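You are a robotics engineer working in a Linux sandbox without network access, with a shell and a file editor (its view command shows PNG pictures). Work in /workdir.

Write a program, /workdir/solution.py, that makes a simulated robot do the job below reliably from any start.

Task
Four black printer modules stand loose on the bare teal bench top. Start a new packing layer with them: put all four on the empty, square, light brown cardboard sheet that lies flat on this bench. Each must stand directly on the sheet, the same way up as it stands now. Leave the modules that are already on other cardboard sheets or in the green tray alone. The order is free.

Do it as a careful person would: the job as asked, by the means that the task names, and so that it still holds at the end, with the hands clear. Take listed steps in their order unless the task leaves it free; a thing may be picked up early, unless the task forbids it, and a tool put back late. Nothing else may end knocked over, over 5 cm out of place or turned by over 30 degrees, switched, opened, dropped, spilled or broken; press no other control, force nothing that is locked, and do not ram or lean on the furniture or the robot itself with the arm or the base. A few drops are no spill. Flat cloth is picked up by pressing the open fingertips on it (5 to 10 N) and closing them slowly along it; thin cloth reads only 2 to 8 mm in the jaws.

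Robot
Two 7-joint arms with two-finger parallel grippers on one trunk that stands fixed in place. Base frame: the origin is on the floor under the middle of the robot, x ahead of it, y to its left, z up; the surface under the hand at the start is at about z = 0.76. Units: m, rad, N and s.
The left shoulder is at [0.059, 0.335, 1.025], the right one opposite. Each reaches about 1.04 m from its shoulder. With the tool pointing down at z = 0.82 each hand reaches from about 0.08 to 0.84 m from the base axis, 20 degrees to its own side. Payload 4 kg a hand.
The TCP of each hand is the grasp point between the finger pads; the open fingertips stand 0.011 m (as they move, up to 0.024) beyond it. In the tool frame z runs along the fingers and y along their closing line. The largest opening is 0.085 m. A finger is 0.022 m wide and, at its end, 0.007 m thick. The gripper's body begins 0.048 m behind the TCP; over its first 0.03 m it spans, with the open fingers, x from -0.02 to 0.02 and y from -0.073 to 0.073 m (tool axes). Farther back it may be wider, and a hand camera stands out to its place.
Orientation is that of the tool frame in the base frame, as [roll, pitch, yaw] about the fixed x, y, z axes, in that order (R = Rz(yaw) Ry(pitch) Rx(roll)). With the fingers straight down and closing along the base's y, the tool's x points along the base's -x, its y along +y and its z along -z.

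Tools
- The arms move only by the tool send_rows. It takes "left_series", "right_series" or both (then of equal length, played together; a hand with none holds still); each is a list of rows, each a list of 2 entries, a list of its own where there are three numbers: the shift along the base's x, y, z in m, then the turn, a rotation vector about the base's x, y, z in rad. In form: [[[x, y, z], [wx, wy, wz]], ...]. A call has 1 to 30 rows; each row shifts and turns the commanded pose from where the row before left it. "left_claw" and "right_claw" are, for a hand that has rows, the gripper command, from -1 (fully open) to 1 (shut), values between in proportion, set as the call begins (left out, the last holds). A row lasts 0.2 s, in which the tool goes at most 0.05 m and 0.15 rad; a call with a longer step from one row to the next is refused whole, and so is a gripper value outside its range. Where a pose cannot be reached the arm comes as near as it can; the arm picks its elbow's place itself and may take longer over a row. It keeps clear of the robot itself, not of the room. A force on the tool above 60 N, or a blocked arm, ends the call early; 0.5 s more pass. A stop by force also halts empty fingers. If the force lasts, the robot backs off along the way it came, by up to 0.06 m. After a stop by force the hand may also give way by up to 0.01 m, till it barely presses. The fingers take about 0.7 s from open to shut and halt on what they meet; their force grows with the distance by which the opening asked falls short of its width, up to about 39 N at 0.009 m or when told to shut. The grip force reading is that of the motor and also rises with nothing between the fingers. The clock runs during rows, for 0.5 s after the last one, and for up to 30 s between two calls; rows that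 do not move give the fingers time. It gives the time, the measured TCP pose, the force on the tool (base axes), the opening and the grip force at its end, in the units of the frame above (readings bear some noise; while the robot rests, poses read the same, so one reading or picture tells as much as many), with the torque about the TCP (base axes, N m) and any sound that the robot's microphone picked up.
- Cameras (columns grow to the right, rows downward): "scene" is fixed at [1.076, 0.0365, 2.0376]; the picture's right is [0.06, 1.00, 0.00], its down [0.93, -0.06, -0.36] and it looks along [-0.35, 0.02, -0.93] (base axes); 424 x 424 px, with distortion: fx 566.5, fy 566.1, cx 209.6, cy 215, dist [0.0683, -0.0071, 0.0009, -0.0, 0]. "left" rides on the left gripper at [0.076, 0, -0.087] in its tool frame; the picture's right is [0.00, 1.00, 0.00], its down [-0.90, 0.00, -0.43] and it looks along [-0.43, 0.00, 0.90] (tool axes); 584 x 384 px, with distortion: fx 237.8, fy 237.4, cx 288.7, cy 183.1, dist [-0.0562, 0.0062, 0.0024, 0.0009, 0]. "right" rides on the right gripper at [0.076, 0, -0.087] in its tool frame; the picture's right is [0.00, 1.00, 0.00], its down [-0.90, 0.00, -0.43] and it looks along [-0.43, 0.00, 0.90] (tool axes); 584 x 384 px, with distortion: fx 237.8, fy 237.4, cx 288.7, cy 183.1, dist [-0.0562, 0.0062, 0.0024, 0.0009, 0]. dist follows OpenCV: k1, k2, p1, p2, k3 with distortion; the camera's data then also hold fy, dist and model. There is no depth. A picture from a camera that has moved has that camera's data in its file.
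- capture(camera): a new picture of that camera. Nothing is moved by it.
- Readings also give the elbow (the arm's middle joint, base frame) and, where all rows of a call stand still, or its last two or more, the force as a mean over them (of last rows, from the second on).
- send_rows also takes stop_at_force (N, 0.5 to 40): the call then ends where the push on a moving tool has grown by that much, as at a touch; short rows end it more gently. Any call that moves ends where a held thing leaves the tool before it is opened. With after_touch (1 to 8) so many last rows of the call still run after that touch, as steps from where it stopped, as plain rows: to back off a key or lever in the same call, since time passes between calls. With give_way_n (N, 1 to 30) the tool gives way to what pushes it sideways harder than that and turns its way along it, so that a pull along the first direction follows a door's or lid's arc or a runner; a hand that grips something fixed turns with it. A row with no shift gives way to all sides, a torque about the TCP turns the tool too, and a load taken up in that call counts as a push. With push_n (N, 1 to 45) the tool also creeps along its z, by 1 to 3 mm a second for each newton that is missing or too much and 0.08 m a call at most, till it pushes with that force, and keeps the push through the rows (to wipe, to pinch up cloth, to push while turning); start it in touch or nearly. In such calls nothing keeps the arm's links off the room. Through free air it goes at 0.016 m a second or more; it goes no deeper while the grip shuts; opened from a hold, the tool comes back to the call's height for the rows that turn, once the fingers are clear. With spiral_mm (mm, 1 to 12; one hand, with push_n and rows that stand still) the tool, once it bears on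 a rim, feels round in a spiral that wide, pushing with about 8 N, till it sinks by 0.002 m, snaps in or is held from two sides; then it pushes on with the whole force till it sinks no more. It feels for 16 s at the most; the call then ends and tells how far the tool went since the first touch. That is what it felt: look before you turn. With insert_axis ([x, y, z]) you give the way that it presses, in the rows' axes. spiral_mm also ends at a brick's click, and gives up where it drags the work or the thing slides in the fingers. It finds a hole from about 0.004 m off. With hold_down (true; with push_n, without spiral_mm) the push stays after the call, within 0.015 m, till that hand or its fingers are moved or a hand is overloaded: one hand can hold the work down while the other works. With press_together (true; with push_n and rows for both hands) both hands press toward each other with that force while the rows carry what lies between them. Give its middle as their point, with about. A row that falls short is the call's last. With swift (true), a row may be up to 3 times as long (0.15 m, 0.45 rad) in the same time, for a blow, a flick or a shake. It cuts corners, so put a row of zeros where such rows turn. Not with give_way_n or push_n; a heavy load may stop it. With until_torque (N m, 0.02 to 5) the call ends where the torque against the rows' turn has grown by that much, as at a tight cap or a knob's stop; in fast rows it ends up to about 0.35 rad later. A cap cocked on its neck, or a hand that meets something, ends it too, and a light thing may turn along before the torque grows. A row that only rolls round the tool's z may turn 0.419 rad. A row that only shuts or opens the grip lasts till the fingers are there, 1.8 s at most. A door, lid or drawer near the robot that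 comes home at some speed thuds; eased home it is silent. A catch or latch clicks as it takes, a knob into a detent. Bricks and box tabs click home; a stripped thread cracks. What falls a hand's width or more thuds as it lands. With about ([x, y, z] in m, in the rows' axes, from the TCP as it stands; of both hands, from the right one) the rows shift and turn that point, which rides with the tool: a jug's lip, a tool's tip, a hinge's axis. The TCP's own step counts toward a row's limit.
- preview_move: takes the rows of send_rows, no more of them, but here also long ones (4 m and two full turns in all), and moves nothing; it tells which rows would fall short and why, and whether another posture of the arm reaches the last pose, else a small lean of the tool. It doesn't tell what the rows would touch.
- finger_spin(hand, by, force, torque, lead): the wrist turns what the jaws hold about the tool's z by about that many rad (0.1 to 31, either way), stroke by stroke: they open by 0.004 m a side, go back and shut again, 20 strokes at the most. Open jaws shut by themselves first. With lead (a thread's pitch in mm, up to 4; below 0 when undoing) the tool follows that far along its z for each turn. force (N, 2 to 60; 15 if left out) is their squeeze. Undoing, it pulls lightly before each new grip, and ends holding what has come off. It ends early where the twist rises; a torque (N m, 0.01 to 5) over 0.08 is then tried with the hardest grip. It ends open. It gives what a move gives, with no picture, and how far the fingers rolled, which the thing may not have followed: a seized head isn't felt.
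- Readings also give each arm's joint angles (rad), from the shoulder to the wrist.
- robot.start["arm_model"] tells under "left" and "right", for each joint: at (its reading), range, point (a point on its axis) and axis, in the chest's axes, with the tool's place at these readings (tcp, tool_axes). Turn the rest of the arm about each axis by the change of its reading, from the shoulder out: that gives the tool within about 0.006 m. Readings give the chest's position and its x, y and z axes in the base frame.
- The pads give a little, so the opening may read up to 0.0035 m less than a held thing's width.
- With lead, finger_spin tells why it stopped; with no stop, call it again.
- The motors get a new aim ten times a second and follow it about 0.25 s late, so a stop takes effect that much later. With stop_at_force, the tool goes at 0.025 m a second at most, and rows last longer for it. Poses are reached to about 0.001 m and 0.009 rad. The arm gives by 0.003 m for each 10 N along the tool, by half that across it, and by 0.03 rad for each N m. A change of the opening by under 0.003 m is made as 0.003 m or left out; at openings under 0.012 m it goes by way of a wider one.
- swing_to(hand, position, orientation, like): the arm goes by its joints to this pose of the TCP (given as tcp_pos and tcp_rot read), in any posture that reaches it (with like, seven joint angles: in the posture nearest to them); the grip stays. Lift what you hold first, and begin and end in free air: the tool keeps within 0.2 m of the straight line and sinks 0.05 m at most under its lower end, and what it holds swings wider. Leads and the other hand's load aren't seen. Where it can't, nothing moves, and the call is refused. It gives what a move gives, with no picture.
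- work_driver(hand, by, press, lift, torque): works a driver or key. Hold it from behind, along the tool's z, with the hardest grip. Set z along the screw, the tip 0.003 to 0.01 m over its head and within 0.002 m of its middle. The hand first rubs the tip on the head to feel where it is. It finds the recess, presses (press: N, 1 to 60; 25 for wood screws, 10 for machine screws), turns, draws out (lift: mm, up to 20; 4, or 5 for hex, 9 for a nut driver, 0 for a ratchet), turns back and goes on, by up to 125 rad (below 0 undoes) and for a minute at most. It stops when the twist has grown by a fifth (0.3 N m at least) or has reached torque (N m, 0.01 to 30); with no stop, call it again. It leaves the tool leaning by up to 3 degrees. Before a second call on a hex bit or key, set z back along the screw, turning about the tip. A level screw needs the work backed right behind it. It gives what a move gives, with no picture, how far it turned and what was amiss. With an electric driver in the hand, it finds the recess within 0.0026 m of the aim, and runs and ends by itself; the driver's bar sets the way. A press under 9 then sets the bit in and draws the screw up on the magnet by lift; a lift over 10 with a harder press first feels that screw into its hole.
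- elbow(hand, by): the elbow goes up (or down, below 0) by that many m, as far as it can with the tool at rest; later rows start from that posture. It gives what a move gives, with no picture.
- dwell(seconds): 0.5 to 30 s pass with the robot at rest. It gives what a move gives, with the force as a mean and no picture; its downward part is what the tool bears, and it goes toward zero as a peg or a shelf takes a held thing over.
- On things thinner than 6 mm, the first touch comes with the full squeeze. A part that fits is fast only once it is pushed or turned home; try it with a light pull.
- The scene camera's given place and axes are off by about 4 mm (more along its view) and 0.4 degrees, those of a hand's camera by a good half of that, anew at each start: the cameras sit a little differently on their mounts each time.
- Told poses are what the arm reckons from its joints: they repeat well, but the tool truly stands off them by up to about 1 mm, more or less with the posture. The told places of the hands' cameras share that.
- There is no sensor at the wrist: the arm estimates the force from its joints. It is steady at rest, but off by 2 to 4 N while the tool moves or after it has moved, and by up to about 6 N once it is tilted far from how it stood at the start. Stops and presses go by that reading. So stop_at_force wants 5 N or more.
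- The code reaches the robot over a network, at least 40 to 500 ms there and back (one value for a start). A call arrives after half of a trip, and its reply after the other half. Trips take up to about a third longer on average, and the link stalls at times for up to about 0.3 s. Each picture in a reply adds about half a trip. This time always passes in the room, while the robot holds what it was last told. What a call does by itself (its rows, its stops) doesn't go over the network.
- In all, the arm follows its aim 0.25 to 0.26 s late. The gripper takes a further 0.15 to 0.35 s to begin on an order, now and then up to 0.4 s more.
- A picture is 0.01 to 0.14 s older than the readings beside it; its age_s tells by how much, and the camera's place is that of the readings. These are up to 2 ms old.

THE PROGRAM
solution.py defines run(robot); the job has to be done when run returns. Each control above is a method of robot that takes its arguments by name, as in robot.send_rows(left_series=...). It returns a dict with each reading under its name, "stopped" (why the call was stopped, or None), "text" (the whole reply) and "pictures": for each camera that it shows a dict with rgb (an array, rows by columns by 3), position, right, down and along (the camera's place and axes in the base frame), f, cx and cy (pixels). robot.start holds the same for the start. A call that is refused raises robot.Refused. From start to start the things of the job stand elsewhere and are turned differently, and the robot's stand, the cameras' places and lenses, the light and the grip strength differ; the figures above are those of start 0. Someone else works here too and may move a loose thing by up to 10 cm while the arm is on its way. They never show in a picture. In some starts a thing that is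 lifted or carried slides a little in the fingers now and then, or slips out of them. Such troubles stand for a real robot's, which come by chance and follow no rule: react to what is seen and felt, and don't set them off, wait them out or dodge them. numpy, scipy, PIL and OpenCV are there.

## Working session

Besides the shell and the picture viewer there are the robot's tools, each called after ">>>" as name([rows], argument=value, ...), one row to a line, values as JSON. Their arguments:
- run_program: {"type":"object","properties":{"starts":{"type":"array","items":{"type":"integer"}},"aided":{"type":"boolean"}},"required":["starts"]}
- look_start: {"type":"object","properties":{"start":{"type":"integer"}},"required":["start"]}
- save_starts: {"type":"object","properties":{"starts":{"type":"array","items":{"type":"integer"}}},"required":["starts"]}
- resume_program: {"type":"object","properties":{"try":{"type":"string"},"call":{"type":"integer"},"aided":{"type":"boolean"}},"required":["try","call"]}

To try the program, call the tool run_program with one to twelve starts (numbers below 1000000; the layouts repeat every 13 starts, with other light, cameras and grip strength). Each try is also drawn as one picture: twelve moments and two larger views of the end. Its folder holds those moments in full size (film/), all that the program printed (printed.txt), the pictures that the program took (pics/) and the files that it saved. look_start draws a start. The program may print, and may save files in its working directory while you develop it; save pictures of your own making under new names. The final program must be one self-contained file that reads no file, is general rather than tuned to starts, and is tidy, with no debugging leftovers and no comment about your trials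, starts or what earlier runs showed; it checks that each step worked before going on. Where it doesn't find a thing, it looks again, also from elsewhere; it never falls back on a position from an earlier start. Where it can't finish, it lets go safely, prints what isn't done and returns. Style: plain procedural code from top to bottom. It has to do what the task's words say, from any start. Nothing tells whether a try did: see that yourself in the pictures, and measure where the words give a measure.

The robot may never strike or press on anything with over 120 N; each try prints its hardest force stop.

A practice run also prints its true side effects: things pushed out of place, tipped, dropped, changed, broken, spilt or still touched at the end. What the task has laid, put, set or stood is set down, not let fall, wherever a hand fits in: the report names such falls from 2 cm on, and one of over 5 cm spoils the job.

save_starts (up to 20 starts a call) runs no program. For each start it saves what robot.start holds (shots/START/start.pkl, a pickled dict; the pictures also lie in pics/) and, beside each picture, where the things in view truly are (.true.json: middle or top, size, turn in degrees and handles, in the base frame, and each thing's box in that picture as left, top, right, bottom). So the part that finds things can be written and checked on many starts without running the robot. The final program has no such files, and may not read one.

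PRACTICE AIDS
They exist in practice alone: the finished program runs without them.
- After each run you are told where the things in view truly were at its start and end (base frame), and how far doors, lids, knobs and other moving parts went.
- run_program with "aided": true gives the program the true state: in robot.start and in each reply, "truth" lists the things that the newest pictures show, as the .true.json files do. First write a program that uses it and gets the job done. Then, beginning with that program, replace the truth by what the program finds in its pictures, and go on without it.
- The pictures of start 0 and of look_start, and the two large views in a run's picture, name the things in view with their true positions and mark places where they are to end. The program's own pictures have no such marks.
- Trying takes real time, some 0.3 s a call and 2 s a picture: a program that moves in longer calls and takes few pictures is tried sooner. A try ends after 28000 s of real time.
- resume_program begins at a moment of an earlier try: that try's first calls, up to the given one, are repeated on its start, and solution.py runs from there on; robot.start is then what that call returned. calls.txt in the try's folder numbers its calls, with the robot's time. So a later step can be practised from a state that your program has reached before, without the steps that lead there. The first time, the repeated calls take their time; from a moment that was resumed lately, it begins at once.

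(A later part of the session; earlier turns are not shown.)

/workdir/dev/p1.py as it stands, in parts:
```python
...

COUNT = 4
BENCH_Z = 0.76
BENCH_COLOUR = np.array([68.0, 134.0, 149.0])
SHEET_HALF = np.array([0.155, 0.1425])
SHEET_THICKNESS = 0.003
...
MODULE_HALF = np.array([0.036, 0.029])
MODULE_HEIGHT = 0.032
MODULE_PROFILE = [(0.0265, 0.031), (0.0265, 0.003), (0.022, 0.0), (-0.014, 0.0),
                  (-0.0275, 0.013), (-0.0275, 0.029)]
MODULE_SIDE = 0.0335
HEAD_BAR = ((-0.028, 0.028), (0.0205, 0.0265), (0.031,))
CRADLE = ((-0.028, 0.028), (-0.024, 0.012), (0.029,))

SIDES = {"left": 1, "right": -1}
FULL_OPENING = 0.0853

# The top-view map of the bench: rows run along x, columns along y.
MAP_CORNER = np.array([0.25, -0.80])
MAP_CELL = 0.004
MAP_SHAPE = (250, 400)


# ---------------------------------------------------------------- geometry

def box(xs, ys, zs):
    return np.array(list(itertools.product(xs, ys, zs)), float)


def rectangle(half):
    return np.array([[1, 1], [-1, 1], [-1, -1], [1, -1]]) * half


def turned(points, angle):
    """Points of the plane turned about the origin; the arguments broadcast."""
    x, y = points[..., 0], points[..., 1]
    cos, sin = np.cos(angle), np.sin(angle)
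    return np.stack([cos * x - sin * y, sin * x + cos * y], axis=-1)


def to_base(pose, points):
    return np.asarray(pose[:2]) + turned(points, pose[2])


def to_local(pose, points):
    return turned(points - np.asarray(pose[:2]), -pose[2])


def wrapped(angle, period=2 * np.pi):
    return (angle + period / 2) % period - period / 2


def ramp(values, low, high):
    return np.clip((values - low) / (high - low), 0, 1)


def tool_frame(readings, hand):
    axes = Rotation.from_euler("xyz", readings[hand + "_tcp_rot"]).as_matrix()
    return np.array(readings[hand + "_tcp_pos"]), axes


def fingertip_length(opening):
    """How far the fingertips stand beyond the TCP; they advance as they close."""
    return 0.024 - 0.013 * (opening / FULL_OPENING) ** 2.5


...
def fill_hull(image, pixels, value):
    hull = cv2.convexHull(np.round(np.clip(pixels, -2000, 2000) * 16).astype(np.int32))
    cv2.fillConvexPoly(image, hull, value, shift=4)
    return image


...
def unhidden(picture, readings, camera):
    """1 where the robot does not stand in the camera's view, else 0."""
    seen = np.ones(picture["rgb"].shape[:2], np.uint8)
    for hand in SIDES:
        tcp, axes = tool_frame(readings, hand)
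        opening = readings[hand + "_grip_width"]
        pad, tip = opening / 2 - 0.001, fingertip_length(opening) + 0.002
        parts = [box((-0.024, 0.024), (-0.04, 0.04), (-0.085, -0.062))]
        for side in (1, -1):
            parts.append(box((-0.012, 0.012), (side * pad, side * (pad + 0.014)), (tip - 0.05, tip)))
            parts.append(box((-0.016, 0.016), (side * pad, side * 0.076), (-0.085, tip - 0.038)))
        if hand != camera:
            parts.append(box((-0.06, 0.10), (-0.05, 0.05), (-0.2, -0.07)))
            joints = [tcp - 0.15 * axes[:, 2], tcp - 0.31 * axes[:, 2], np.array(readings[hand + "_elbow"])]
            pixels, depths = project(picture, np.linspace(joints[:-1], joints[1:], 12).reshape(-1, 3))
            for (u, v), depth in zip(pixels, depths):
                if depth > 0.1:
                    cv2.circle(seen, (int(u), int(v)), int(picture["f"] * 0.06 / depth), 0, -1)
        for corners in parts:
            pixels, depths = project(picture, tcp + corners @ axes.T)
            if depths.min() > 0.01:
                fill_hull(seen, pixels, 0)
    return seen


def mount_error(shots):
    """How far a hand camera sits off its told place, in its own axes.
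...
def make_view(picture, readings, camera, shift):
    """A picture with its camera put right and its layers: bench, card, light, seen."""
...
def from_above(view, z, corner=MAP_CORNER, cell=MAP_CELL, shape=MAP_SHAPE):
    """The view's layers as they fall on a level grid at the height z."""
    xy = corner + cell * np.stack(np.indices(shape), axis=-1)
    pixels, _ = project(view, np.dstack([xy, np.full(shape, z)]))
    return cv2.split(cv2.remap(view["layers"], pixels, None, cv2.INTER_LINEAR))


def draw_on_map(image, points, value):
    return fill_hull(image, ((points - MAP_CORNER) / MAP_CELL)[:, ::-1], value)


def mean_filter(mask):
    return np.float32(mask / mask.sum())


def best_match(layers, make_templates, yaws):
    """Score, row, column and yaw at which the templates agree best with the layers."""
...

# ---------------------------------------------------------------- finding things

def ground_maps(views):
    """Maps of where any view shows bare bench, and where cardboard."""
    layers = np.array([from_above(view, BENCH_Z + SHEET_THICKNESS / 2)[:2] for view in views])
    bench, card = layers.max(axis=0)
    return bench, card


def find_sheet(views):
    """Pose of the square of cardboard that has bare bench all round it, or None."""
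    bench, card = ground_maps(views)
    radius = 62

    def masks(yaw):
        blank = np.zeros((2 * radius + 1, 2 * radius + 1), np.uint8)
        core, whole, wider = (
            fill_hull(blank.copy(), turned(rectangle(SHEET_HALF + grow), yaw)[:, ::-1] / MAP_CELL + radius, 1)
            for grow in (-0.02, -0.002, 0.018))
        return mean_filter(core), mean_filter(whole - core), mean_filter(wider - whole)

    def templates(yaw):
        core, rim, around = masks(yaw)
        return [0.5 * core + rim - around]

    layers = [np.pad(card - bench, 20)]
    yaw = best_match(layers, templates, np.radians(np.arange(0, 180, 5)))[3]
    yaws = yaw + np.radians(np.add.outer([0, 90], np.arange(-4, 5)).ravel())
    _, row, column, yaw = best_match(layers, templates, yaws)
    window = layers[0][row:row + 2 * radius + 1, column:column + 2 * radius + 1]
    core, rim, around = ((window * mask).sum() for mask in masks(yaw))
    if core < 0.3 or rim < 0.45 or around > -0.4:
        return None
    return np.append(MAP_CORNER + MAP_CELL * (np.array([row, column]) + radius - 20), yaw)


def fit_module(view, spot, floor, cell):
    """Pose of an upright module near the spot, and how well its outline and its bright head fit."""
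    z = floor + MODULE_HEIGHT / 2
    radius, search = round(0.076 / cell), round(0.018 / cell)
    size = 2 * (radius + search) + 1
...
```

```bash
cd /workdir; python3 - <<'E'
s=open('dev/p1.py').read()
a=s.index('# ---------------------------------------------------------------- finding things')
s=s[:a]
s=s.replace('''SIDES = {"left": 1, "right": -1}
FULL_OPENING = 0.0853
''','''SIDES = {"left": 1, "right": -1}
CAMERAS = ("left", "right", "scene")
FULL_OPENING = 0.0853
WRIST_TO_TCP = 0.3095
WRIST_REACH = (0.28, 0.727)
HOVER = 0.06
CLUTTER_HEIGHT = 0.06
LOW_CARRY, HIGH_CARRY = 0.015, 0.046

# Where the left hand looks from, first choice first, and its posture there; the right hand mirrors them.
LOOKOUTS = [(0.58, 0.30, 1.12, -0.15, 0.50), (0.50, 0.26, 1.10, 0.0, 0.0),
            (0.72, 0.17, 1.02, 0.0, 0.60), (0.60, 0.44, 1.05, 0.0, 0.35)]
LOOKOUT_POSTURE = np.array([0.1, 0.2, 0.0, 1.5, 0.0, 0.9, 0.1])
''')
s=s.replace('''def fingertip_length(''','''def tool_turn(pose):
    return Rotation.from_euler("xyz", [np.pi, -pose[4], pose[3]])


def backed_off(pose, distance):
    """The tool pose drawn back along the fingers."""
    return pose - np.append(tool_turn(pose).apply([0, 0, distance]), [0, 0])


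def raised(pose, height):
    return pose + [0, 0, height, 0, 0]


def fingertip_length(''')
s=s.replace('''        if hand != camera:
            parts.append(box((-0.06''','''        if MODULE_HALF[1] < opening < FULL_OPENING - 0.004:
            parts.append(box((-0.05, 0.05), (-0.04, 0.04), (-0.045, 0.05)))
        if hand != camera:
            parts.append(box((-0.06''')
s+='''# ---------------------------------------------------------------- finding things

def find_sheet(bench, card):
    """Pose of the square of cardboard that has bare bench all round it, or None."""
    radius, border = 62, 20
    layers = [np.pad(card - bench, border)]

    def masks(yaw):
        blank = np.zeros((2 * radius + 1,) * 2, np.uint8)
        core, whole, wider = (
            fill_hull(blank.copy(), turned(rectangle(SHEET_HALF + grow), yaw)[:, ::-1] / MAP_CELL + radius, 1)
            for grow in (-0.02, -0.002, 0.018))
        return mean_filter(core), mean_filter(whole - core), mean_filter(wider - whole)

    def templates(yaw):
        core, rim, around = masks(yaw)
        return [0.5 * core + rim - around]

    yaw = best_match(layers, templates, np.radians(np.arange(0, 180, 5)))[3]
    yaws = yaw + np.radians(np.add.outer([0, 90], np.arange(-4, 5)).ravel())
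    _, row, column, yaw = best_match(layers, templates, yaws)
    window = layers[0][row:row + 2 * radius + 1, column:column + 2 * radius + 1]
    core, rim, around = ((window * mask).sum() for mask in masks(yaw))
    if core < 0.3 or rim < 0.45 or around > -0.4:
        return None
    return np.append(MAP_CORNER + MAP_CELL * (np.array([row, column]) + radius - border), yaw)


def sheet_margin(sheet, points):
    """How far inside the sheet's edge the points lie."""
    return (SHEET_HALF - abs(to_local(sheet, points))).min(axis=-1)


def floor_under(sheet, spot):
    return BENCH_Z + SHEET_THICKNESS * (sheet_margin(sheet, spot[:2]) > 0)


def fit_module(view, spot, floor, cell):
    """Pose of an upright module near the spot, and a score for its dark outline and bright head."""
    z = floor + MODULE_HEIGHT / 2
    radius, search = round(0.076 / cell), round(0.018 / cell)
    corner = spot[:2] - cell * (radius + search)
    bench, card, light, seen = from_above(view, z, corner, cell, (2 * (radius + search) + 1,) * 2)
    ground = np.maximum.reduce([bench, card, ramp(light, 0.8, 1.05)])
    layers = [ground + 0.5 * (1 - seen), light + 0.5 * (1 - seen)]
    body = np.array([(x, y, up) for x in (-MODULE_SIDE, MODULE_SIDE) for y, up in MODULE_PROFILE])
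    camera = view["position"]
    band = cv2.getStructuringElement(cv2.MORPH_ELLIPSE, (2 * round(0.006 / cell) + 1,) * 2)

    def mask(points, yaw):
        stretch = (camera[2] - z) / (camera[2] - floor - points[:, 2:])
        xy = camera[:2] + stretch * (spot[:2] + turned(points[:, :2], yaw) - camera[:2])
        pixels = np.clip((xy - spot[:2]) / cell + radius, 2, 2 * radius - 2)
        return fill_hull(np.zeros((2 * radius + 1,) * 2, np.uint8), pixels[:, ::-1], 1)

    def templates(yaw):
        shape, bar = mask(body, yaw), mask(box(*HEAD_BAR), yaw)
        around = cv2.dilate(shape, band) - shape
        rim = (shape - cv2.erode(shape, band)) * (1 - cv2.dilate(bar, band))
        return [mean_filter(around) - mean_filter(rim),
                0.5 * (mean_filter(bar) - mean_filter(mask(box(*CRADLE), yaw)))]

    yaw = best_match(layers, templates, np.radians(np.arange(0, 360, 10)))[3]
    _, row, column, yaw = best_match(layers, templates, yaw + np.radians(np.arange(-7, 8)))
    window = np.s_[row:row + 2 * radius + 1, column:column + 2 * radius + 1]
    outline, head = ((layer[window] * template).sum() for layer, template in zip(layers, templates(yaw)))
    in_view = (seen[window] * mean_filter(mask(body, yaw))).sum()
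    pose = np.append(corner + cell * (np.array([row, column]) + radius), wrapped(yaw))
    return pose, min(outline, 2 * head) * (in_view > 0.95)


def find_modules(views, sheet, ground):
    """Poses of the upright modules that stand free on the bench or the sheet, surest first."""
    distance = np.hypot(*(np.indices((41, 41)) - 20)) * MAP_CELL
    open_ground = cv2.filter2D(ground, -1, mean_filter(abs(distance - 0.068) < 0.01)) > 0.5
    fits = []
    for view in views:
        bench, _, light, seen = from_above(view, BENCH_Z + 0.6 * MODULE_HEIGHT)
        dark = cv2.filter2D(seen * (1 - ramp(light, 0.5, 0.8)) * (1 - bench), -1, mean_filter(distance < 0.032))
        peaks = (dark == ndimage.maximum_filter(dark, 13)) & (dark > 0.35) & open_ground
        for spot in MAP_CORNER + MAP_CELL * np.argwhere(peaks):
            pose, score = fit_module(view, spot, floor_under(sheet, spot), 0.002)
            if score > GOOD_FIT:
                fits.append((score - 0.2 * np.linalg.norm(view["position"] - [*spot, BENCH_Z]), pose))
    modules = []
    for _, pose in sorted(fits, key=lambda fit: -fit[0]):
        if all(apart(pose, other) > 0.05 for other in modules):
            modules.append(pose)
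    return modules


def blank_world():
    return {"sheet": None, "modules": [], "bench": np.zeros(MAP_SHAPE, np.float32),
            "card": np.zeros(MAP_SHAPE, np.float32)}


def take_in(world, views):
    """Update the world from new views; what they do not show stays as it was."""
    layers = np.array([from_above(view, BENCH_Z + SHEET_THICKNESS / 2) for view in views])
    bench, card, _, seen = layers.max(axis=0)
    world["bench"] = np.maximum(bench, world["bench"] * (1 - card) * (layers[:, 3].sum(axis=0) < 1.5))
    world["card"] = np.maximum(card, world["card"] * (1 - bench) * (layers[:, 3].sum(axis=0) < 1.5))
    sheet = world["sheet"] = find_sheet(world["bench"], world["card"])
    if sheet is None:
        return
    on_sheet = draw_on_map(np.zeros(MAP_SHAPE, np.float32), to_base(sheet, rectangle(SHEET_HALF + 0.012)), 1)
    ground = np.maximum(world["bench"], on_sheet)
    found = find_modules(views, sheet, ground)
    hidden = [old for old in world["modules"] if all(apart(old, new) > 0.05 for new in found)
              and read_map(np.maximum(bench, card), old[:2]) < 0.5]
    world["modules"] = found + hidden
    clutter = np.uint8(np.maximum(world["bench"], world["card"] * on_sheet) < 0.5)
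    for module in world["modules"]:
        draw_on_map(clutter, to_base(module, rectangle(MODULE_HALF + 0.022)), 0)
    clutter = cv2.morphologyEx(clutter, cv2.MORPH_OPEN, np.ones((3, 3), np.uint8))
    inside, outside = (cv2.distanceTransform(m, cv2.DIST_L2, cv2.DIST_MASK_PRECISE) for m in (clutter, 1 - clutter))
    world["room"] = MAP_CELL * (outside - inside)


def stands_on(sheet, module):
    return sheet_margin(sheet, to_base(module, rectangle(MODULE_HALF))).min() > 0.012


# ---------------------------------------------------------------- planning

def distance_to_modules(modules, points):
    distance = np.ones(points.shape[:-1])
    for module in modules:
        beyond = abs(to_local(module, points)) - MODULE_HALF
        signed = np.linalg.norm(np.maximum(beyond, 0), axis=-1) + np.minimum(beyond.max(axis=-1), 0)
        distance = np.minimum(distance, signed)
    return distance


def crowding(clearance):
    return np.clip(1 - clearance / 0.025, 0, 2) ** 2


def gripper_cost(world, others, pose, opening):
    """Cost for how near the open gripper comes to other things in this pose."""
    tip, pad = fingertip_length(opening), opening / 2
    sections = [(0.011, pad + 0.008, tip), (0.011, pad + 0.013, tip - 0.014), (0.014, pad + 0.02, tip - 0.04),
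                (0.02, 0.073, -0.048), (0.02, 0.073, -0.078), (0.04, 0.02, -0.08), (0.06, 0.02, -0.105)]
    points = np.vstack([box((-x, 0, x), (-y, y), (z,)) for x, y, z in sections])
    points = pose[:3] + tool_turn(pose).apply(points)
    height = points[:, 2] - BENCH_Z
    to_modules = np.maximum(distance_to_modules(others, points[:, :2]), height - MODULE_HEIGHT)
    to_clutter = np.maximum(read_map(world["room"], points[:, :2]), height - CLUTTER_HEIGHT)
    return 2 * crowding(to_modules.min()) + 0.5 * crowding(to_clutter.min())


def stretch_cost(shoulder, poses):
    """Cost of a nearly straight or tightly folded arm; infinite out of reach."""
    x, y, z, heading, lean = np.moveaxis(poses, -1, 0)
    back = WRIST_TO_TCP * np.sin(lean)
    wrist = np.stack([x - back * np.cos(heading), y - back * np.sin(heading), z + WRIST_TO_TCP * np.cos(lean)], -1)
    span = np.linalg.norm(wrist - shoulder, axis=-1)
    cost = 0.5 * ramp(span, 0.68, WRIST_REACH[1]) ** 2 + ramp(-span, -0.42, -WRIST_REACH[0]) ** 2
    return np.where((span > WRIST_REACH[0]) & (span < WRIST_REACH[1]) & (abs(heading) < 1.6), cost, np.inf)


def slots(sheet):
    return to_base(sheet, rectangle(0.44 * SHEET_HALF))


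def set_down_poses(world, others, shoulder, grip):
    """(cost, tool pose) for standing the gripped module in a free slot, square to the sheet."""
    sheet = world["sheet"]
    loose = [module for module in others if not stands_on(sheet, module)]
    squared = grip["pose"][3] + wrapped(sheet[2] - grip["pose"][3], np.pi / 2)
    options = []
    for slot in slots(sheet):
        if any(apart(slot, module) < 0.1 for module in others):
            continue
        in_the_way = -np.mean([apart(slot, module) for module in loose]) if loose else 0
        for heading in squared + np.array([-0.5, 0, 0.5]) * np.pi:
            xy = slot - turned(grip["module"][:2], heading)
            pose = np.array([*xy, BENCH_Z + SHEET_THICKNESS + grip["height"], heading, grip["pose"][4]])
            cost = stretch_cost(shoulder, pose) + 0.2 * (abs(heading - grip["pose"][3]) + abs(heading))
            if np.isfinite(cost):
                options.append((cost + 3 * in_the_way, pose))
    return sorted(options, key=lambda option: option[0])


def grips_for(world, module, others, shoulder):
    """(cost, grip) for the ways in which one arm can take the module.

    Far modules need a lean, and at the very end of the reach also a hold near
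    the module's near side, or jaws a little askew, which turn it as they close.
    """
    options = []
    floor = floor_under(world["sheet"], module)
    for quarter in range(4):
        width = 2 * MODULE_HALF[1 - quarter % 2] - 0.001
        skews = (0, -5, 5) if quarter % 2 else (0, -5, 5, -10, 10, -15, 15)
        for skew, lean, near in itertools.product(np.radians(skews), np.radians(range(0, 51, 5)), (0, 0.007, 0.014)):
            square = module[2] + quarter * np.pi / 2
            heading = wrapped(square + skew)
            xy = module[:2] - turned(np.array([near, 0]), square)
            height = 0.006 + fingertip_length(width) * np.cos(lean) + 0.011 * np.sin(lean)
            pose = np.array([*xy, floor + height, heading, lean])
            cost = stretch_cost(shoulder, pose)
            if not np.isfinite(cost):
                continue
            opening = min(FULL_OPENING, width + 0.018 + 0.05 * abs(skew))
            cost += 2 * (lean - 0.3) ** 2 + 4 * abs(skew) + 20 * near + 0.2 * abs(heading)
            cost += gripper_cost(world, others, pose, opening)
            held = np.append(turned(module[:2] - xy, -heading), module[2] - heading)
            options.append((cost, {"pose": pose, "height": height, "width": width, "opening": opening, "module": held}))
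    return sorted(options, key=lambda option: option[0])


def plan_route(world, others, shoulder, grip, start, end):
    """Cost, tool waypoints and carrying height from start to end.

    The route has one bend and turns on one of its legs. It stays low unless it cannot get round something.
    """
    corners = rectangle(MODULE_HALF)
    outline = to_base(grip["module"], np.linspace(corners, np.roll(corners, 1, axis=0), 5)[1:].reshape(-1, 2))
    fingers = box((-0.04, -0.015, 0.01), (-grip["width"] / 2 - 0.014, grip["width"] / 2 + 0.014), (0,))
    outline = np.vstack([outline, fingers[:, :2]])
    middle, span = (start + end) / 2, abs(end - start)[:2] / 2 + 0.12
    bends = middle + np.pad(box(*(np.linspace(-s, s, 11) for s in span), (0,)), ((0, 0), (0, 2)))
    bends = np.vstack([bends, bends])
    bends[:, 3] = np.repeat([start[3], end[3]], len(bends) // 2)
    paths = np.concatenate([np.linspace(start, bends, 16), np.linspace(bends, end, 16)]).swapaxes(0, 1)
    points = paths[..., None, :2] + turned(outline, paths[..., 3:4])
    clearance = np.minimum(distance_to_modules(others, points), read_map(world["room"], points)).min(axis=-1)
    steps = np.linalg.norm(np.diff(paths[..., :2], axis=1, prepend=paths[:, :1, :2]), axis=-1)
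    needed = np.minimum(0.01, clearance[:, :1] - 0.002 + 0.1 * steps.cumsum(axis=1))
    blocked = (clearance < needed).any(axis=1)
    costs = (steps * (1 + 8 * crowding(clearance - 0.01))).sum(axis=1) + 3 * blocked
    costs += np.where(np.isfinite(stretch_cost(shoulder, paths)).all(axis=1), 0, 10)
    best = np.argmin(costs)
    return costs[best], [start, bends[best], end], HIGH_CARRY if blocked[best] else LOW_CARRY


def plan_delivery(world, others, shoulder, grip, start):
    """The cheapest (cost, waypoints, carrying height) into a free slot, or None."""
    plans = []
    for cost, end in set_down_poses(world, others, shoulder, grip)[:5]:
        route_cost, waypoints, carry = plan_route(world, others, shoulder, grip, start, end)
        plans.append((cost + route_cost + gripper_cost(world, others, end, grip["opening"]), waypoints, carry))
    return min(plans, key=lambda plan: plan[0], default=None)


def best_grip(world, module, others, shoulder, like=None):
    """The cheapest (cost, grip) with which the arm reaches a free slot too, or None."""
    options = []
    for cost, grip in grips_for(world, module, others, shoulder):
        if like is not None and abs(grip["pose"][3] - like["pose"][3]) > 0.6:
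            continue
        places = set_down_poses(world, others, shoulder, grip)
        if places:
            options.append((cost + places[0][0], cost, grip))
        if len(options) == 15:
            break
    return min(options, key=lambda option: option[0])[1:] if options else None


def choose_pick(rig, world, failures):
    """The hand, module and grip to go on with, or None. Picks that failed before come last."""
    picks = []
    for module, hand in itertools.product(world["modules"], SIDES):
        if min(apart(module, slot) for slot in slots(world["sheet"])) < 0.03 and stands_on(world["sheet"], module):
            continue
        others, shoulder = without(world["modules"], module), rig["shoulder"][hand]
        choice = best_grip(world, module, others, shoulder)
        if choice is None:
            continue
        cost, grip = choice
        cost += plan_delivery(world, others, shoulder, grip, grip["pose"])[0]
        cost += sum(2 + (hand == tried) for tried, place in failures if apart(module, place) < 0.03)
        picks.append((cost - SIDES[hand] * module[1], hand, module, grip))
    return min(picks, key=lambda pick: pick[0])[1:] if picks else None


# ---------------------------------------------------------------- moving and looking

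def move(rig, hand, waypoints, step=0.04, **options):
    """Take the tool through the waypoints; True if it got to the last one."""
    poses = [rig["pose"][hand]]
    for waypoint in waypoints:
        change = waypoint - poses[-1]
        count = max(np.linalg.norm(change[:3]) / step, np.linalg.norm(change[3:]) / (3 * step), 1)
        poses.extend(np.linspace(poses[-1], waypoint, int(np.ceil(count)) + 1)[1:])
    poses = np.array(poses)
    for first in range(0, len(poses) - 1, 30):
        part = poses[first:first + 31]
        rows = [[(b - a)[:3].tolist(), (tool_turn(b) * tool_turn(a).inv()).as_rotvec().tolist()]
                for a, b in zip(part, part[1:])]
        readings = rig["readings"] = rig["robot"].send_rows(**{hand + "_series": rows}, **options)
        rig["pose"][hand] = part[-1]
        reached = measured_pose(readings, hand)
        if readings["stopped"] or np.linalg.norm((reached - part[-1]) * [1, 1, 1, 0.1, 0.1]) > 0.005:
            rig["pose"][hand] = reached
            return False
    return True


def measured_pose(readings, hand):
    _, pitch, yaw = readings[hand + "_tcp_rot"]
    return np.array([*readings[hand + "_tcp_pos"], yaw, -pitch])


def set_jaws(rig, hand, opening):
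    move(rig, hand, [rig["pose"][hand]], **{hand + "_claw": 1 - 2 * opening / FULL_OPENING})


def holding(rig, hand, grip):
    return -0.006 < rig["readings"][hand + "_grip_width"] - grip["width"] < 0.008


def look(rig, camera):
    picture = rig["robot"].capture(camera=camera)["pictures"][camera]
    readings = rig["readings"]
    if camera in SIDES and len(rig["shots"][camera]) < 5 and readings[camera + "_grip_width"] > FULL_OPENING - 0.001:
        rig["shots"][camera].append((picture, *tool_frame(readings, camera)))
        rig["shift"][camera] = mount_error(rig["shots"][camera])
    return make_view(picture, readings, camera, rig["shift"].get(camera, np.zeros(3)))


def go_to_lookout(rig, hand, lookout):
    side = SIDES[hand]
    pose = np.array(lookout) * [1, side, 1, side, 1]
    if np.allclose(rig["pose"][hand], pose):
        return
    try:
        rig["readings"] = rig["robot"].swing_to(
            hand=hand, position=pose[:3].tolist(), orientation=tool_turn(pose).as_euler("xyz").tolist(),
            like=LOOKOUT_POSTURE.tolist())
        rig["pose"][hand] = pose
    except rig["robot"].Refused:
        move(rig, hand, [pose])


def survey(rig):
    """Look the bench over, from further places too as long as something is missing."""
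    world = blank_world()
    for lookout in LOOKOUTS:
        for hand in SIDES:
            go_to_lookout(rig, hand, lookout)
        take_in(world, [look(rig, camera) for camera in CAMERAS])
        if world["sheet"] is not None and len(world["modules"]) >= COUNT:
            break
    for hand in SIDES:
        go_to_lookout(rig, hand, LOOKOUTS[0])
    return world


# ---------------------------------------------------------------- the steps of one round

def aim(rig, world, hand, module, grip):
    """Hover before the module and correct by the hand camera. Gives the grip, or None if it is not there."""
    others = without(world["modules"], module)
    world["modules"] = others
    hover = backed_off(grip["pose"], HOVER)
    if not move(rig, hand, [raised(hover, 0.09), hover]):
        return None
    for _ in range(4):
        module, score = fit_module(look(rig, hand), module, floor_under(world["sheet"], module), 0.001)
        choice = best_grip(world, module, others, rig["shoulder"][hand], like=grip)
        if score < GOOD_FIT or choice is None:
            return None
        change = choice[1]["pose"] - grip["pose"]
        grip = choice[1]
        if not move(rig, hand, [backed_off(grip["pose"], HOVER)], 0.02):
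            return None
        if np.linalg.norm(change[:2]) < 0.008 and abs(change[3]) < 0.1:
            return grip
    return None


def grasp(rig, hand, grip):
    """Go down round the module and close on it; True if the jaws read its width."""
    if grip["opening"] < FULL_OPENING:
        set_jaws(rig, hand, grip["opening"])
    if not move(rig, hand, [grip["pose"]], 0.005, stop_at_force=10):
        return False
    set_jaws(rig, hand, 0)
    return holding(rig, hand, grip)


def carry(rig, world, hand, grip):
    """Lift the module and bring it over a free slot; True if it is held there.

    The bench is looked at again before each leg and at its end, as things may have been moved.
    """
    here, shoulder = grip["pose"], rig["shoulder"][hand]
    if not move(rig, hand, [raised(here, LOW_CARRY)], 0.008) or not holding(rig, hand, grip):
        return False
    for _ in range(5):
        take_in(world, [look(rig, camera) for camera in CAMERAS])
        if world["sheet"] is None:
            return False
        places = set_down_poses(world, world["modules"], shoulder, grip)
        if any(apart(here, pose) < 0.012 and abs(here[3] - pose[3]) < 0.1 for _, pose in places):
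            return True
        plan = plan_delivery(world, world["modules"], shoulder, grip, here)
        if plan is None:
            return False
        _, waypoints, gap = plan
        level = [np.array([*pose[:2], BENCH_Z + grip["height"] + gap, *pose[3:]]) for pose in waypoints]
        here = waypoints[-1]
        if not move(rig, hand, level, 0.02) or not holding(rig, hand, grip):
            return False
    return False


def set_down(rig, hand, grip):
    """Lower what the jaws hold until it bears on the surface."""
    pose = rig["pose"][hand].copy()
    pose[2] = BENCH_Z + grip["height"] - 0.004
    for force in (6, 10):
        move(rig, hand, [pose], 0.002, stop_at_force=force)
        if rig["pose"][hand][2] < BENCH_Z + SHEET_THICKNESS + grip["height"] + 0.003:
            break


def let_go(rig, hand, grip):
    """Open, draw back along the fingers and rise clear."""
    set_jaws(rig, hand, grip["opening"])
    back = backed_off(rig["pose"][hand], HOVER)
    move(rig, hand, [back], 0.015)
    move(rig, hand, [raised(back, 0.13)], **{hand + "_claw": -1})


def transfer(rig, world, hand, module, grip):
    """Move one module onto the sheet. Gives None, or what went wrong; it ends with the hand empty and clear."""
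    aimed = aim(rig, world, hand, module, grip)
    if aimed is None:
        move(rig, hand, [raised(rig["pose"][hand], 0.13)])
        return "the module was not found where it had stood"
    trouble = None
    if not grasp(rig, hand, aimed):
        trouble = "the grip failed"
    else:
        if not carry(rig, world, hand, aimed):
            trouble = "the module did not get to its slot"
        if holding(rig, hand, aimed):
            set_down(rig, hand, aimed)
    let_go(rig, hand, aimed)
    return trouble


def run(robot):
    start = robot.start
    chest, chest_axes = np.array(start["chest position"]), np.array(start["chest axes"])
    rig = {"robot": robot, "readings": start, "shift": {},
           "pose": {hand: measured_pose(start, hand) for hand in SIDES},
           "shots": {hand: [(start["pictures"][hand], *tool_frame(start, hand))] for hand in SIDES},
           "shoulder": {hand: chest + start["arm_model"][hand]["point"][1] @ chest_axes for hand in SIDES}}
    failures = []
    for rounds_left in range(MAX_ROUNDS, -1, -1):
        world = survey(rig)
        if world["sheet"] is None:
            print("Not done: the square cardboard sheet was not found.")
            return
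        placed = sum(stands_on(world["sheet"], module) for module in world["modules"])
        if placed >= COUNT:
            print("Done: all four modules stand on the sheet.")
            return
        pick = choose_pick(rig, world, failures) if rounds_left else None
        if pick is None:
            print(f"Not done: only {placed} of the {COUNT} modules stand on the sheet.")
            return
        hand, module, grip = pick
        trouble = transfer(rig, world, hand, module, grip)
        if trouble:
            print(f"Looking again: {trouble}.")
            failures.append((hand, module))
'''
s=s.replace("COUNT = 4\n","COUNT = 4\nMAX_ROUNDS = 16\nGOOD_FIT = 0.5\n")
s=s.replace('''def wrapped(''','''def apart(a, b):
    return np.hypot(a[0] - b[0], a[1] - b[1])


def without(modules, module):
    return [other for other in modules if other is not module]


def wrapped(''')
s=s.replace('''def mean_filter(''','''def read_map(image, points):
    cells = np.moveaxis((np.atleast_2d(points) - MAP_CORNER) / MAP_CELL, -1, 0)
    return ndimage.map_coordinates(image, cells, order=1, mode="nearest").reshape(points.shape[:-1])


def mean_filter(''')
open('dev/main.py','w').write(s)
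E
cat > dev/wrap.py <<'E'


# ---- development wrapper
import pickle as _pk, time as _tm
_run=run; _LOG=[]; _T={'truth':None}
def _f(a,n=3): return np.round(np.asarray(a,float),n).tolist()
def _tp():
    out=[]
    for t in _T['truth'] or []:
        if 'printer module' in t['name'] and t['centre'][1]<0.56:
            p=np.array([*t['centre'][:2],np.radians(t['yaw'])])
            if t['size'][1]>.07: p[:2]=to_base(p,np.array([0,-0.010]))
            out.append((p,t['centre'][2],t.get('tilt')))
    return out
def _err(m):
    T=_tp()
    if not T: return ''
    p,z,tl=min(T,key=lambda q:apart(q[0],m))
    return f"err {_f(to_local(p,m[:2])*1000,1)} {np.degrees(wrapped(m[2]-p[2])):.0f}deg z{z} t{tl}"
class _R:
    def __init__(s,r): s.r=r; s.start=r.start; s.Refused=r.Refused; s.n=0
    def __getattr__(s,k):
        def call(**kw):
            s.n+=1
            try: o=getattr(s.r,k)(**kw)
            except s.r.Refused as e: print('  REFUSED',k,e); raise
            if k=='capture': _T['truth']=o.get('truth')
            elif k!='preview_move':
                h=kw.get('hand') or ('left' if 'left_series' in kw else 'right')
                extra=[l for l in o['text'].split('\n') if not l.startswith(('left_','right_','time','chest','left joints','right joints'))]
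                print(f"  #{s.n} {o['time']} {k[:5]} {h[0]} n{len(kw.get(h+'_series',[]))} {_f(measured_pose(o,h))} F{o[h+'_force']} w{o[h+'_grip_width']} q{_f(o[h+'_joint angles'],2)}",*extra)
            return o
        return call
_look=look
def look(rig,camera):
    v=_look(rig,camera)
    _LOG.append({'camera':camera,'picture':{k:x for k,x in v.items() if k!='layers'},'shift':rig['shift'].get(camera),'readings':{k:x for k,x in rig['readings'].items() if k not in('pictures','truth','text')},'truth':_T['truth'],'n':rig['robot'].n})
    if camera in SIDES and rig['pose'][camera][2]<0.9 and rig['readings'][camera+'_grip_width']<0.08: print('  HELD',[(_f(p),z,t) for p,z,t in _tp() if apart(p,rig['pose'][camera])<.05])
    return v
_ti=take_in
def take_in(world,views):
    t=_tm.process_time(); _ti(world,views)
    print('WORLD',None if world['sheet'] is None else _f(world['sheet']),[_f(m) for m in world['modules']],f'{_tm.process_time()-t:.1f}s')
_fm=fit_module
def fit_module(view,spot,floor,cell):
    p,s=_fm(view,spot,floor,cell)
    if cell<0.0015: print('  FIT',_f(p),f'{s:.2f}',_err(p))
    return p,s
_cp=choose_pick
def choose_pick(*a):
    t=_tm.process_time(); p=_cp(*a)
    if p: print('PICK',p[0],_f(p[1]),{k:_f(v) for k,v in p[2].items()},f'{_tm.process_time()-t:.1f}s')
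    return p
_pd=plan_delivery
def plan_delivery(*a):
    p=_pd(*a)
    import sys
    if p and sys._getframe(1).f_code.co_name=='carry': print('  ROUTE',f'{p[0]:.2f}',[_f(w) for w in p[1]],p[2])
    return p
def run(robot):
    try: _run(_R(robot))
    finally: _pk.dump(_LOG,open('log.pkl','wb'))
E
cat > dev/t3.py <<'E'
import sys,json,pickle,time; sys.path.insert(0,'dev')
from main import *
def tpose(t):
    p=np.array([*t['centre'][:2],np.radians(t['yaw'])])
    if t['size'][1]>.07 and 'module' in t['name']: p[:2]=to_base(p,np.array([0,-0.010]))
    return p
for s in range(13):
  d=pickle.load(open(f'shots/{s}/start.pkl','rb')); t0=time.time()
  th=json.load(open(f'shots/{s}/pics/000_scene.true.json'))['things']
  M=[tpose(t) for t in th if 'printer' in t['name'] and t['centre'][1]<.55]
  views=[make_view(d['pictures'][c],d,c,mount_error([(d['pictures'][c],*tool_frame(d,c))]) if c!='scene' else np.zeros(3)) for c in CAMERAS]
  w=blank_world(); take_in(w,views)
  out=f"{s} n={len(w['modules'])} {[round(min(apart(m,t) for t in M)*1000) for m in w['modules']]} "
  w['modules']=M; rig={'shoulder':{h:np.array([.059,.335*k,1.025]) for h,k in SIDES.items()}}
  for i in range(4):
    p=choose_pick(rig,w,[])
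    if p is None: out+=' NONE'; break
    h,m,g=p; o=without(w['modules'],m); c,wp,gap=plan_delivery(w,o,rig['shoulder'][h],g,g['pose'])
    e=wp[-1]; w['modules']=o+[np.array([*to_base([e[0],e[1],e[3]],g['module'][:2]),e[3]+g['module'][2]])]
    out+=f"| {h[0]} w{g['width']*1000:.0f} hd{np.degrees(g['pose'][3]):.0f} ln{np.degrees(g['pose'][4]):.0f} sk{np.degrees(wrapped(g['module'][2],np.pi/2)):.0f} nr{g['module'][0]*1000:.0f} gc{gripper_cost(w,o,g['pose'],g['opening']):.1f} {'HIGH' if gap>.02 else ''}"
  print(out,f'{time.time()-t0:.0f}s')
E
python3 dev/t3.py
```

```text
Still running in the background as job /tmp/bash_jobs.1000/1a3adb7b6fc9 (pid 1345).
```

```bash
cat /tmp/bash_jobs.1000/1a3adb7b6fc9/stdout | head -80; cat /tmp/bash_jobs.1000/1a3adb7b6fc9/stderr | head; ls /tmp/bash_jobs.1000/1a3adb7b6fc9/; ps aux | grep python | head
```

```text
pid
stderr
stdout
waiter
agent     1482  0.0  0.0   4320  2652 ?        S    16:08   0:00 grep python
```

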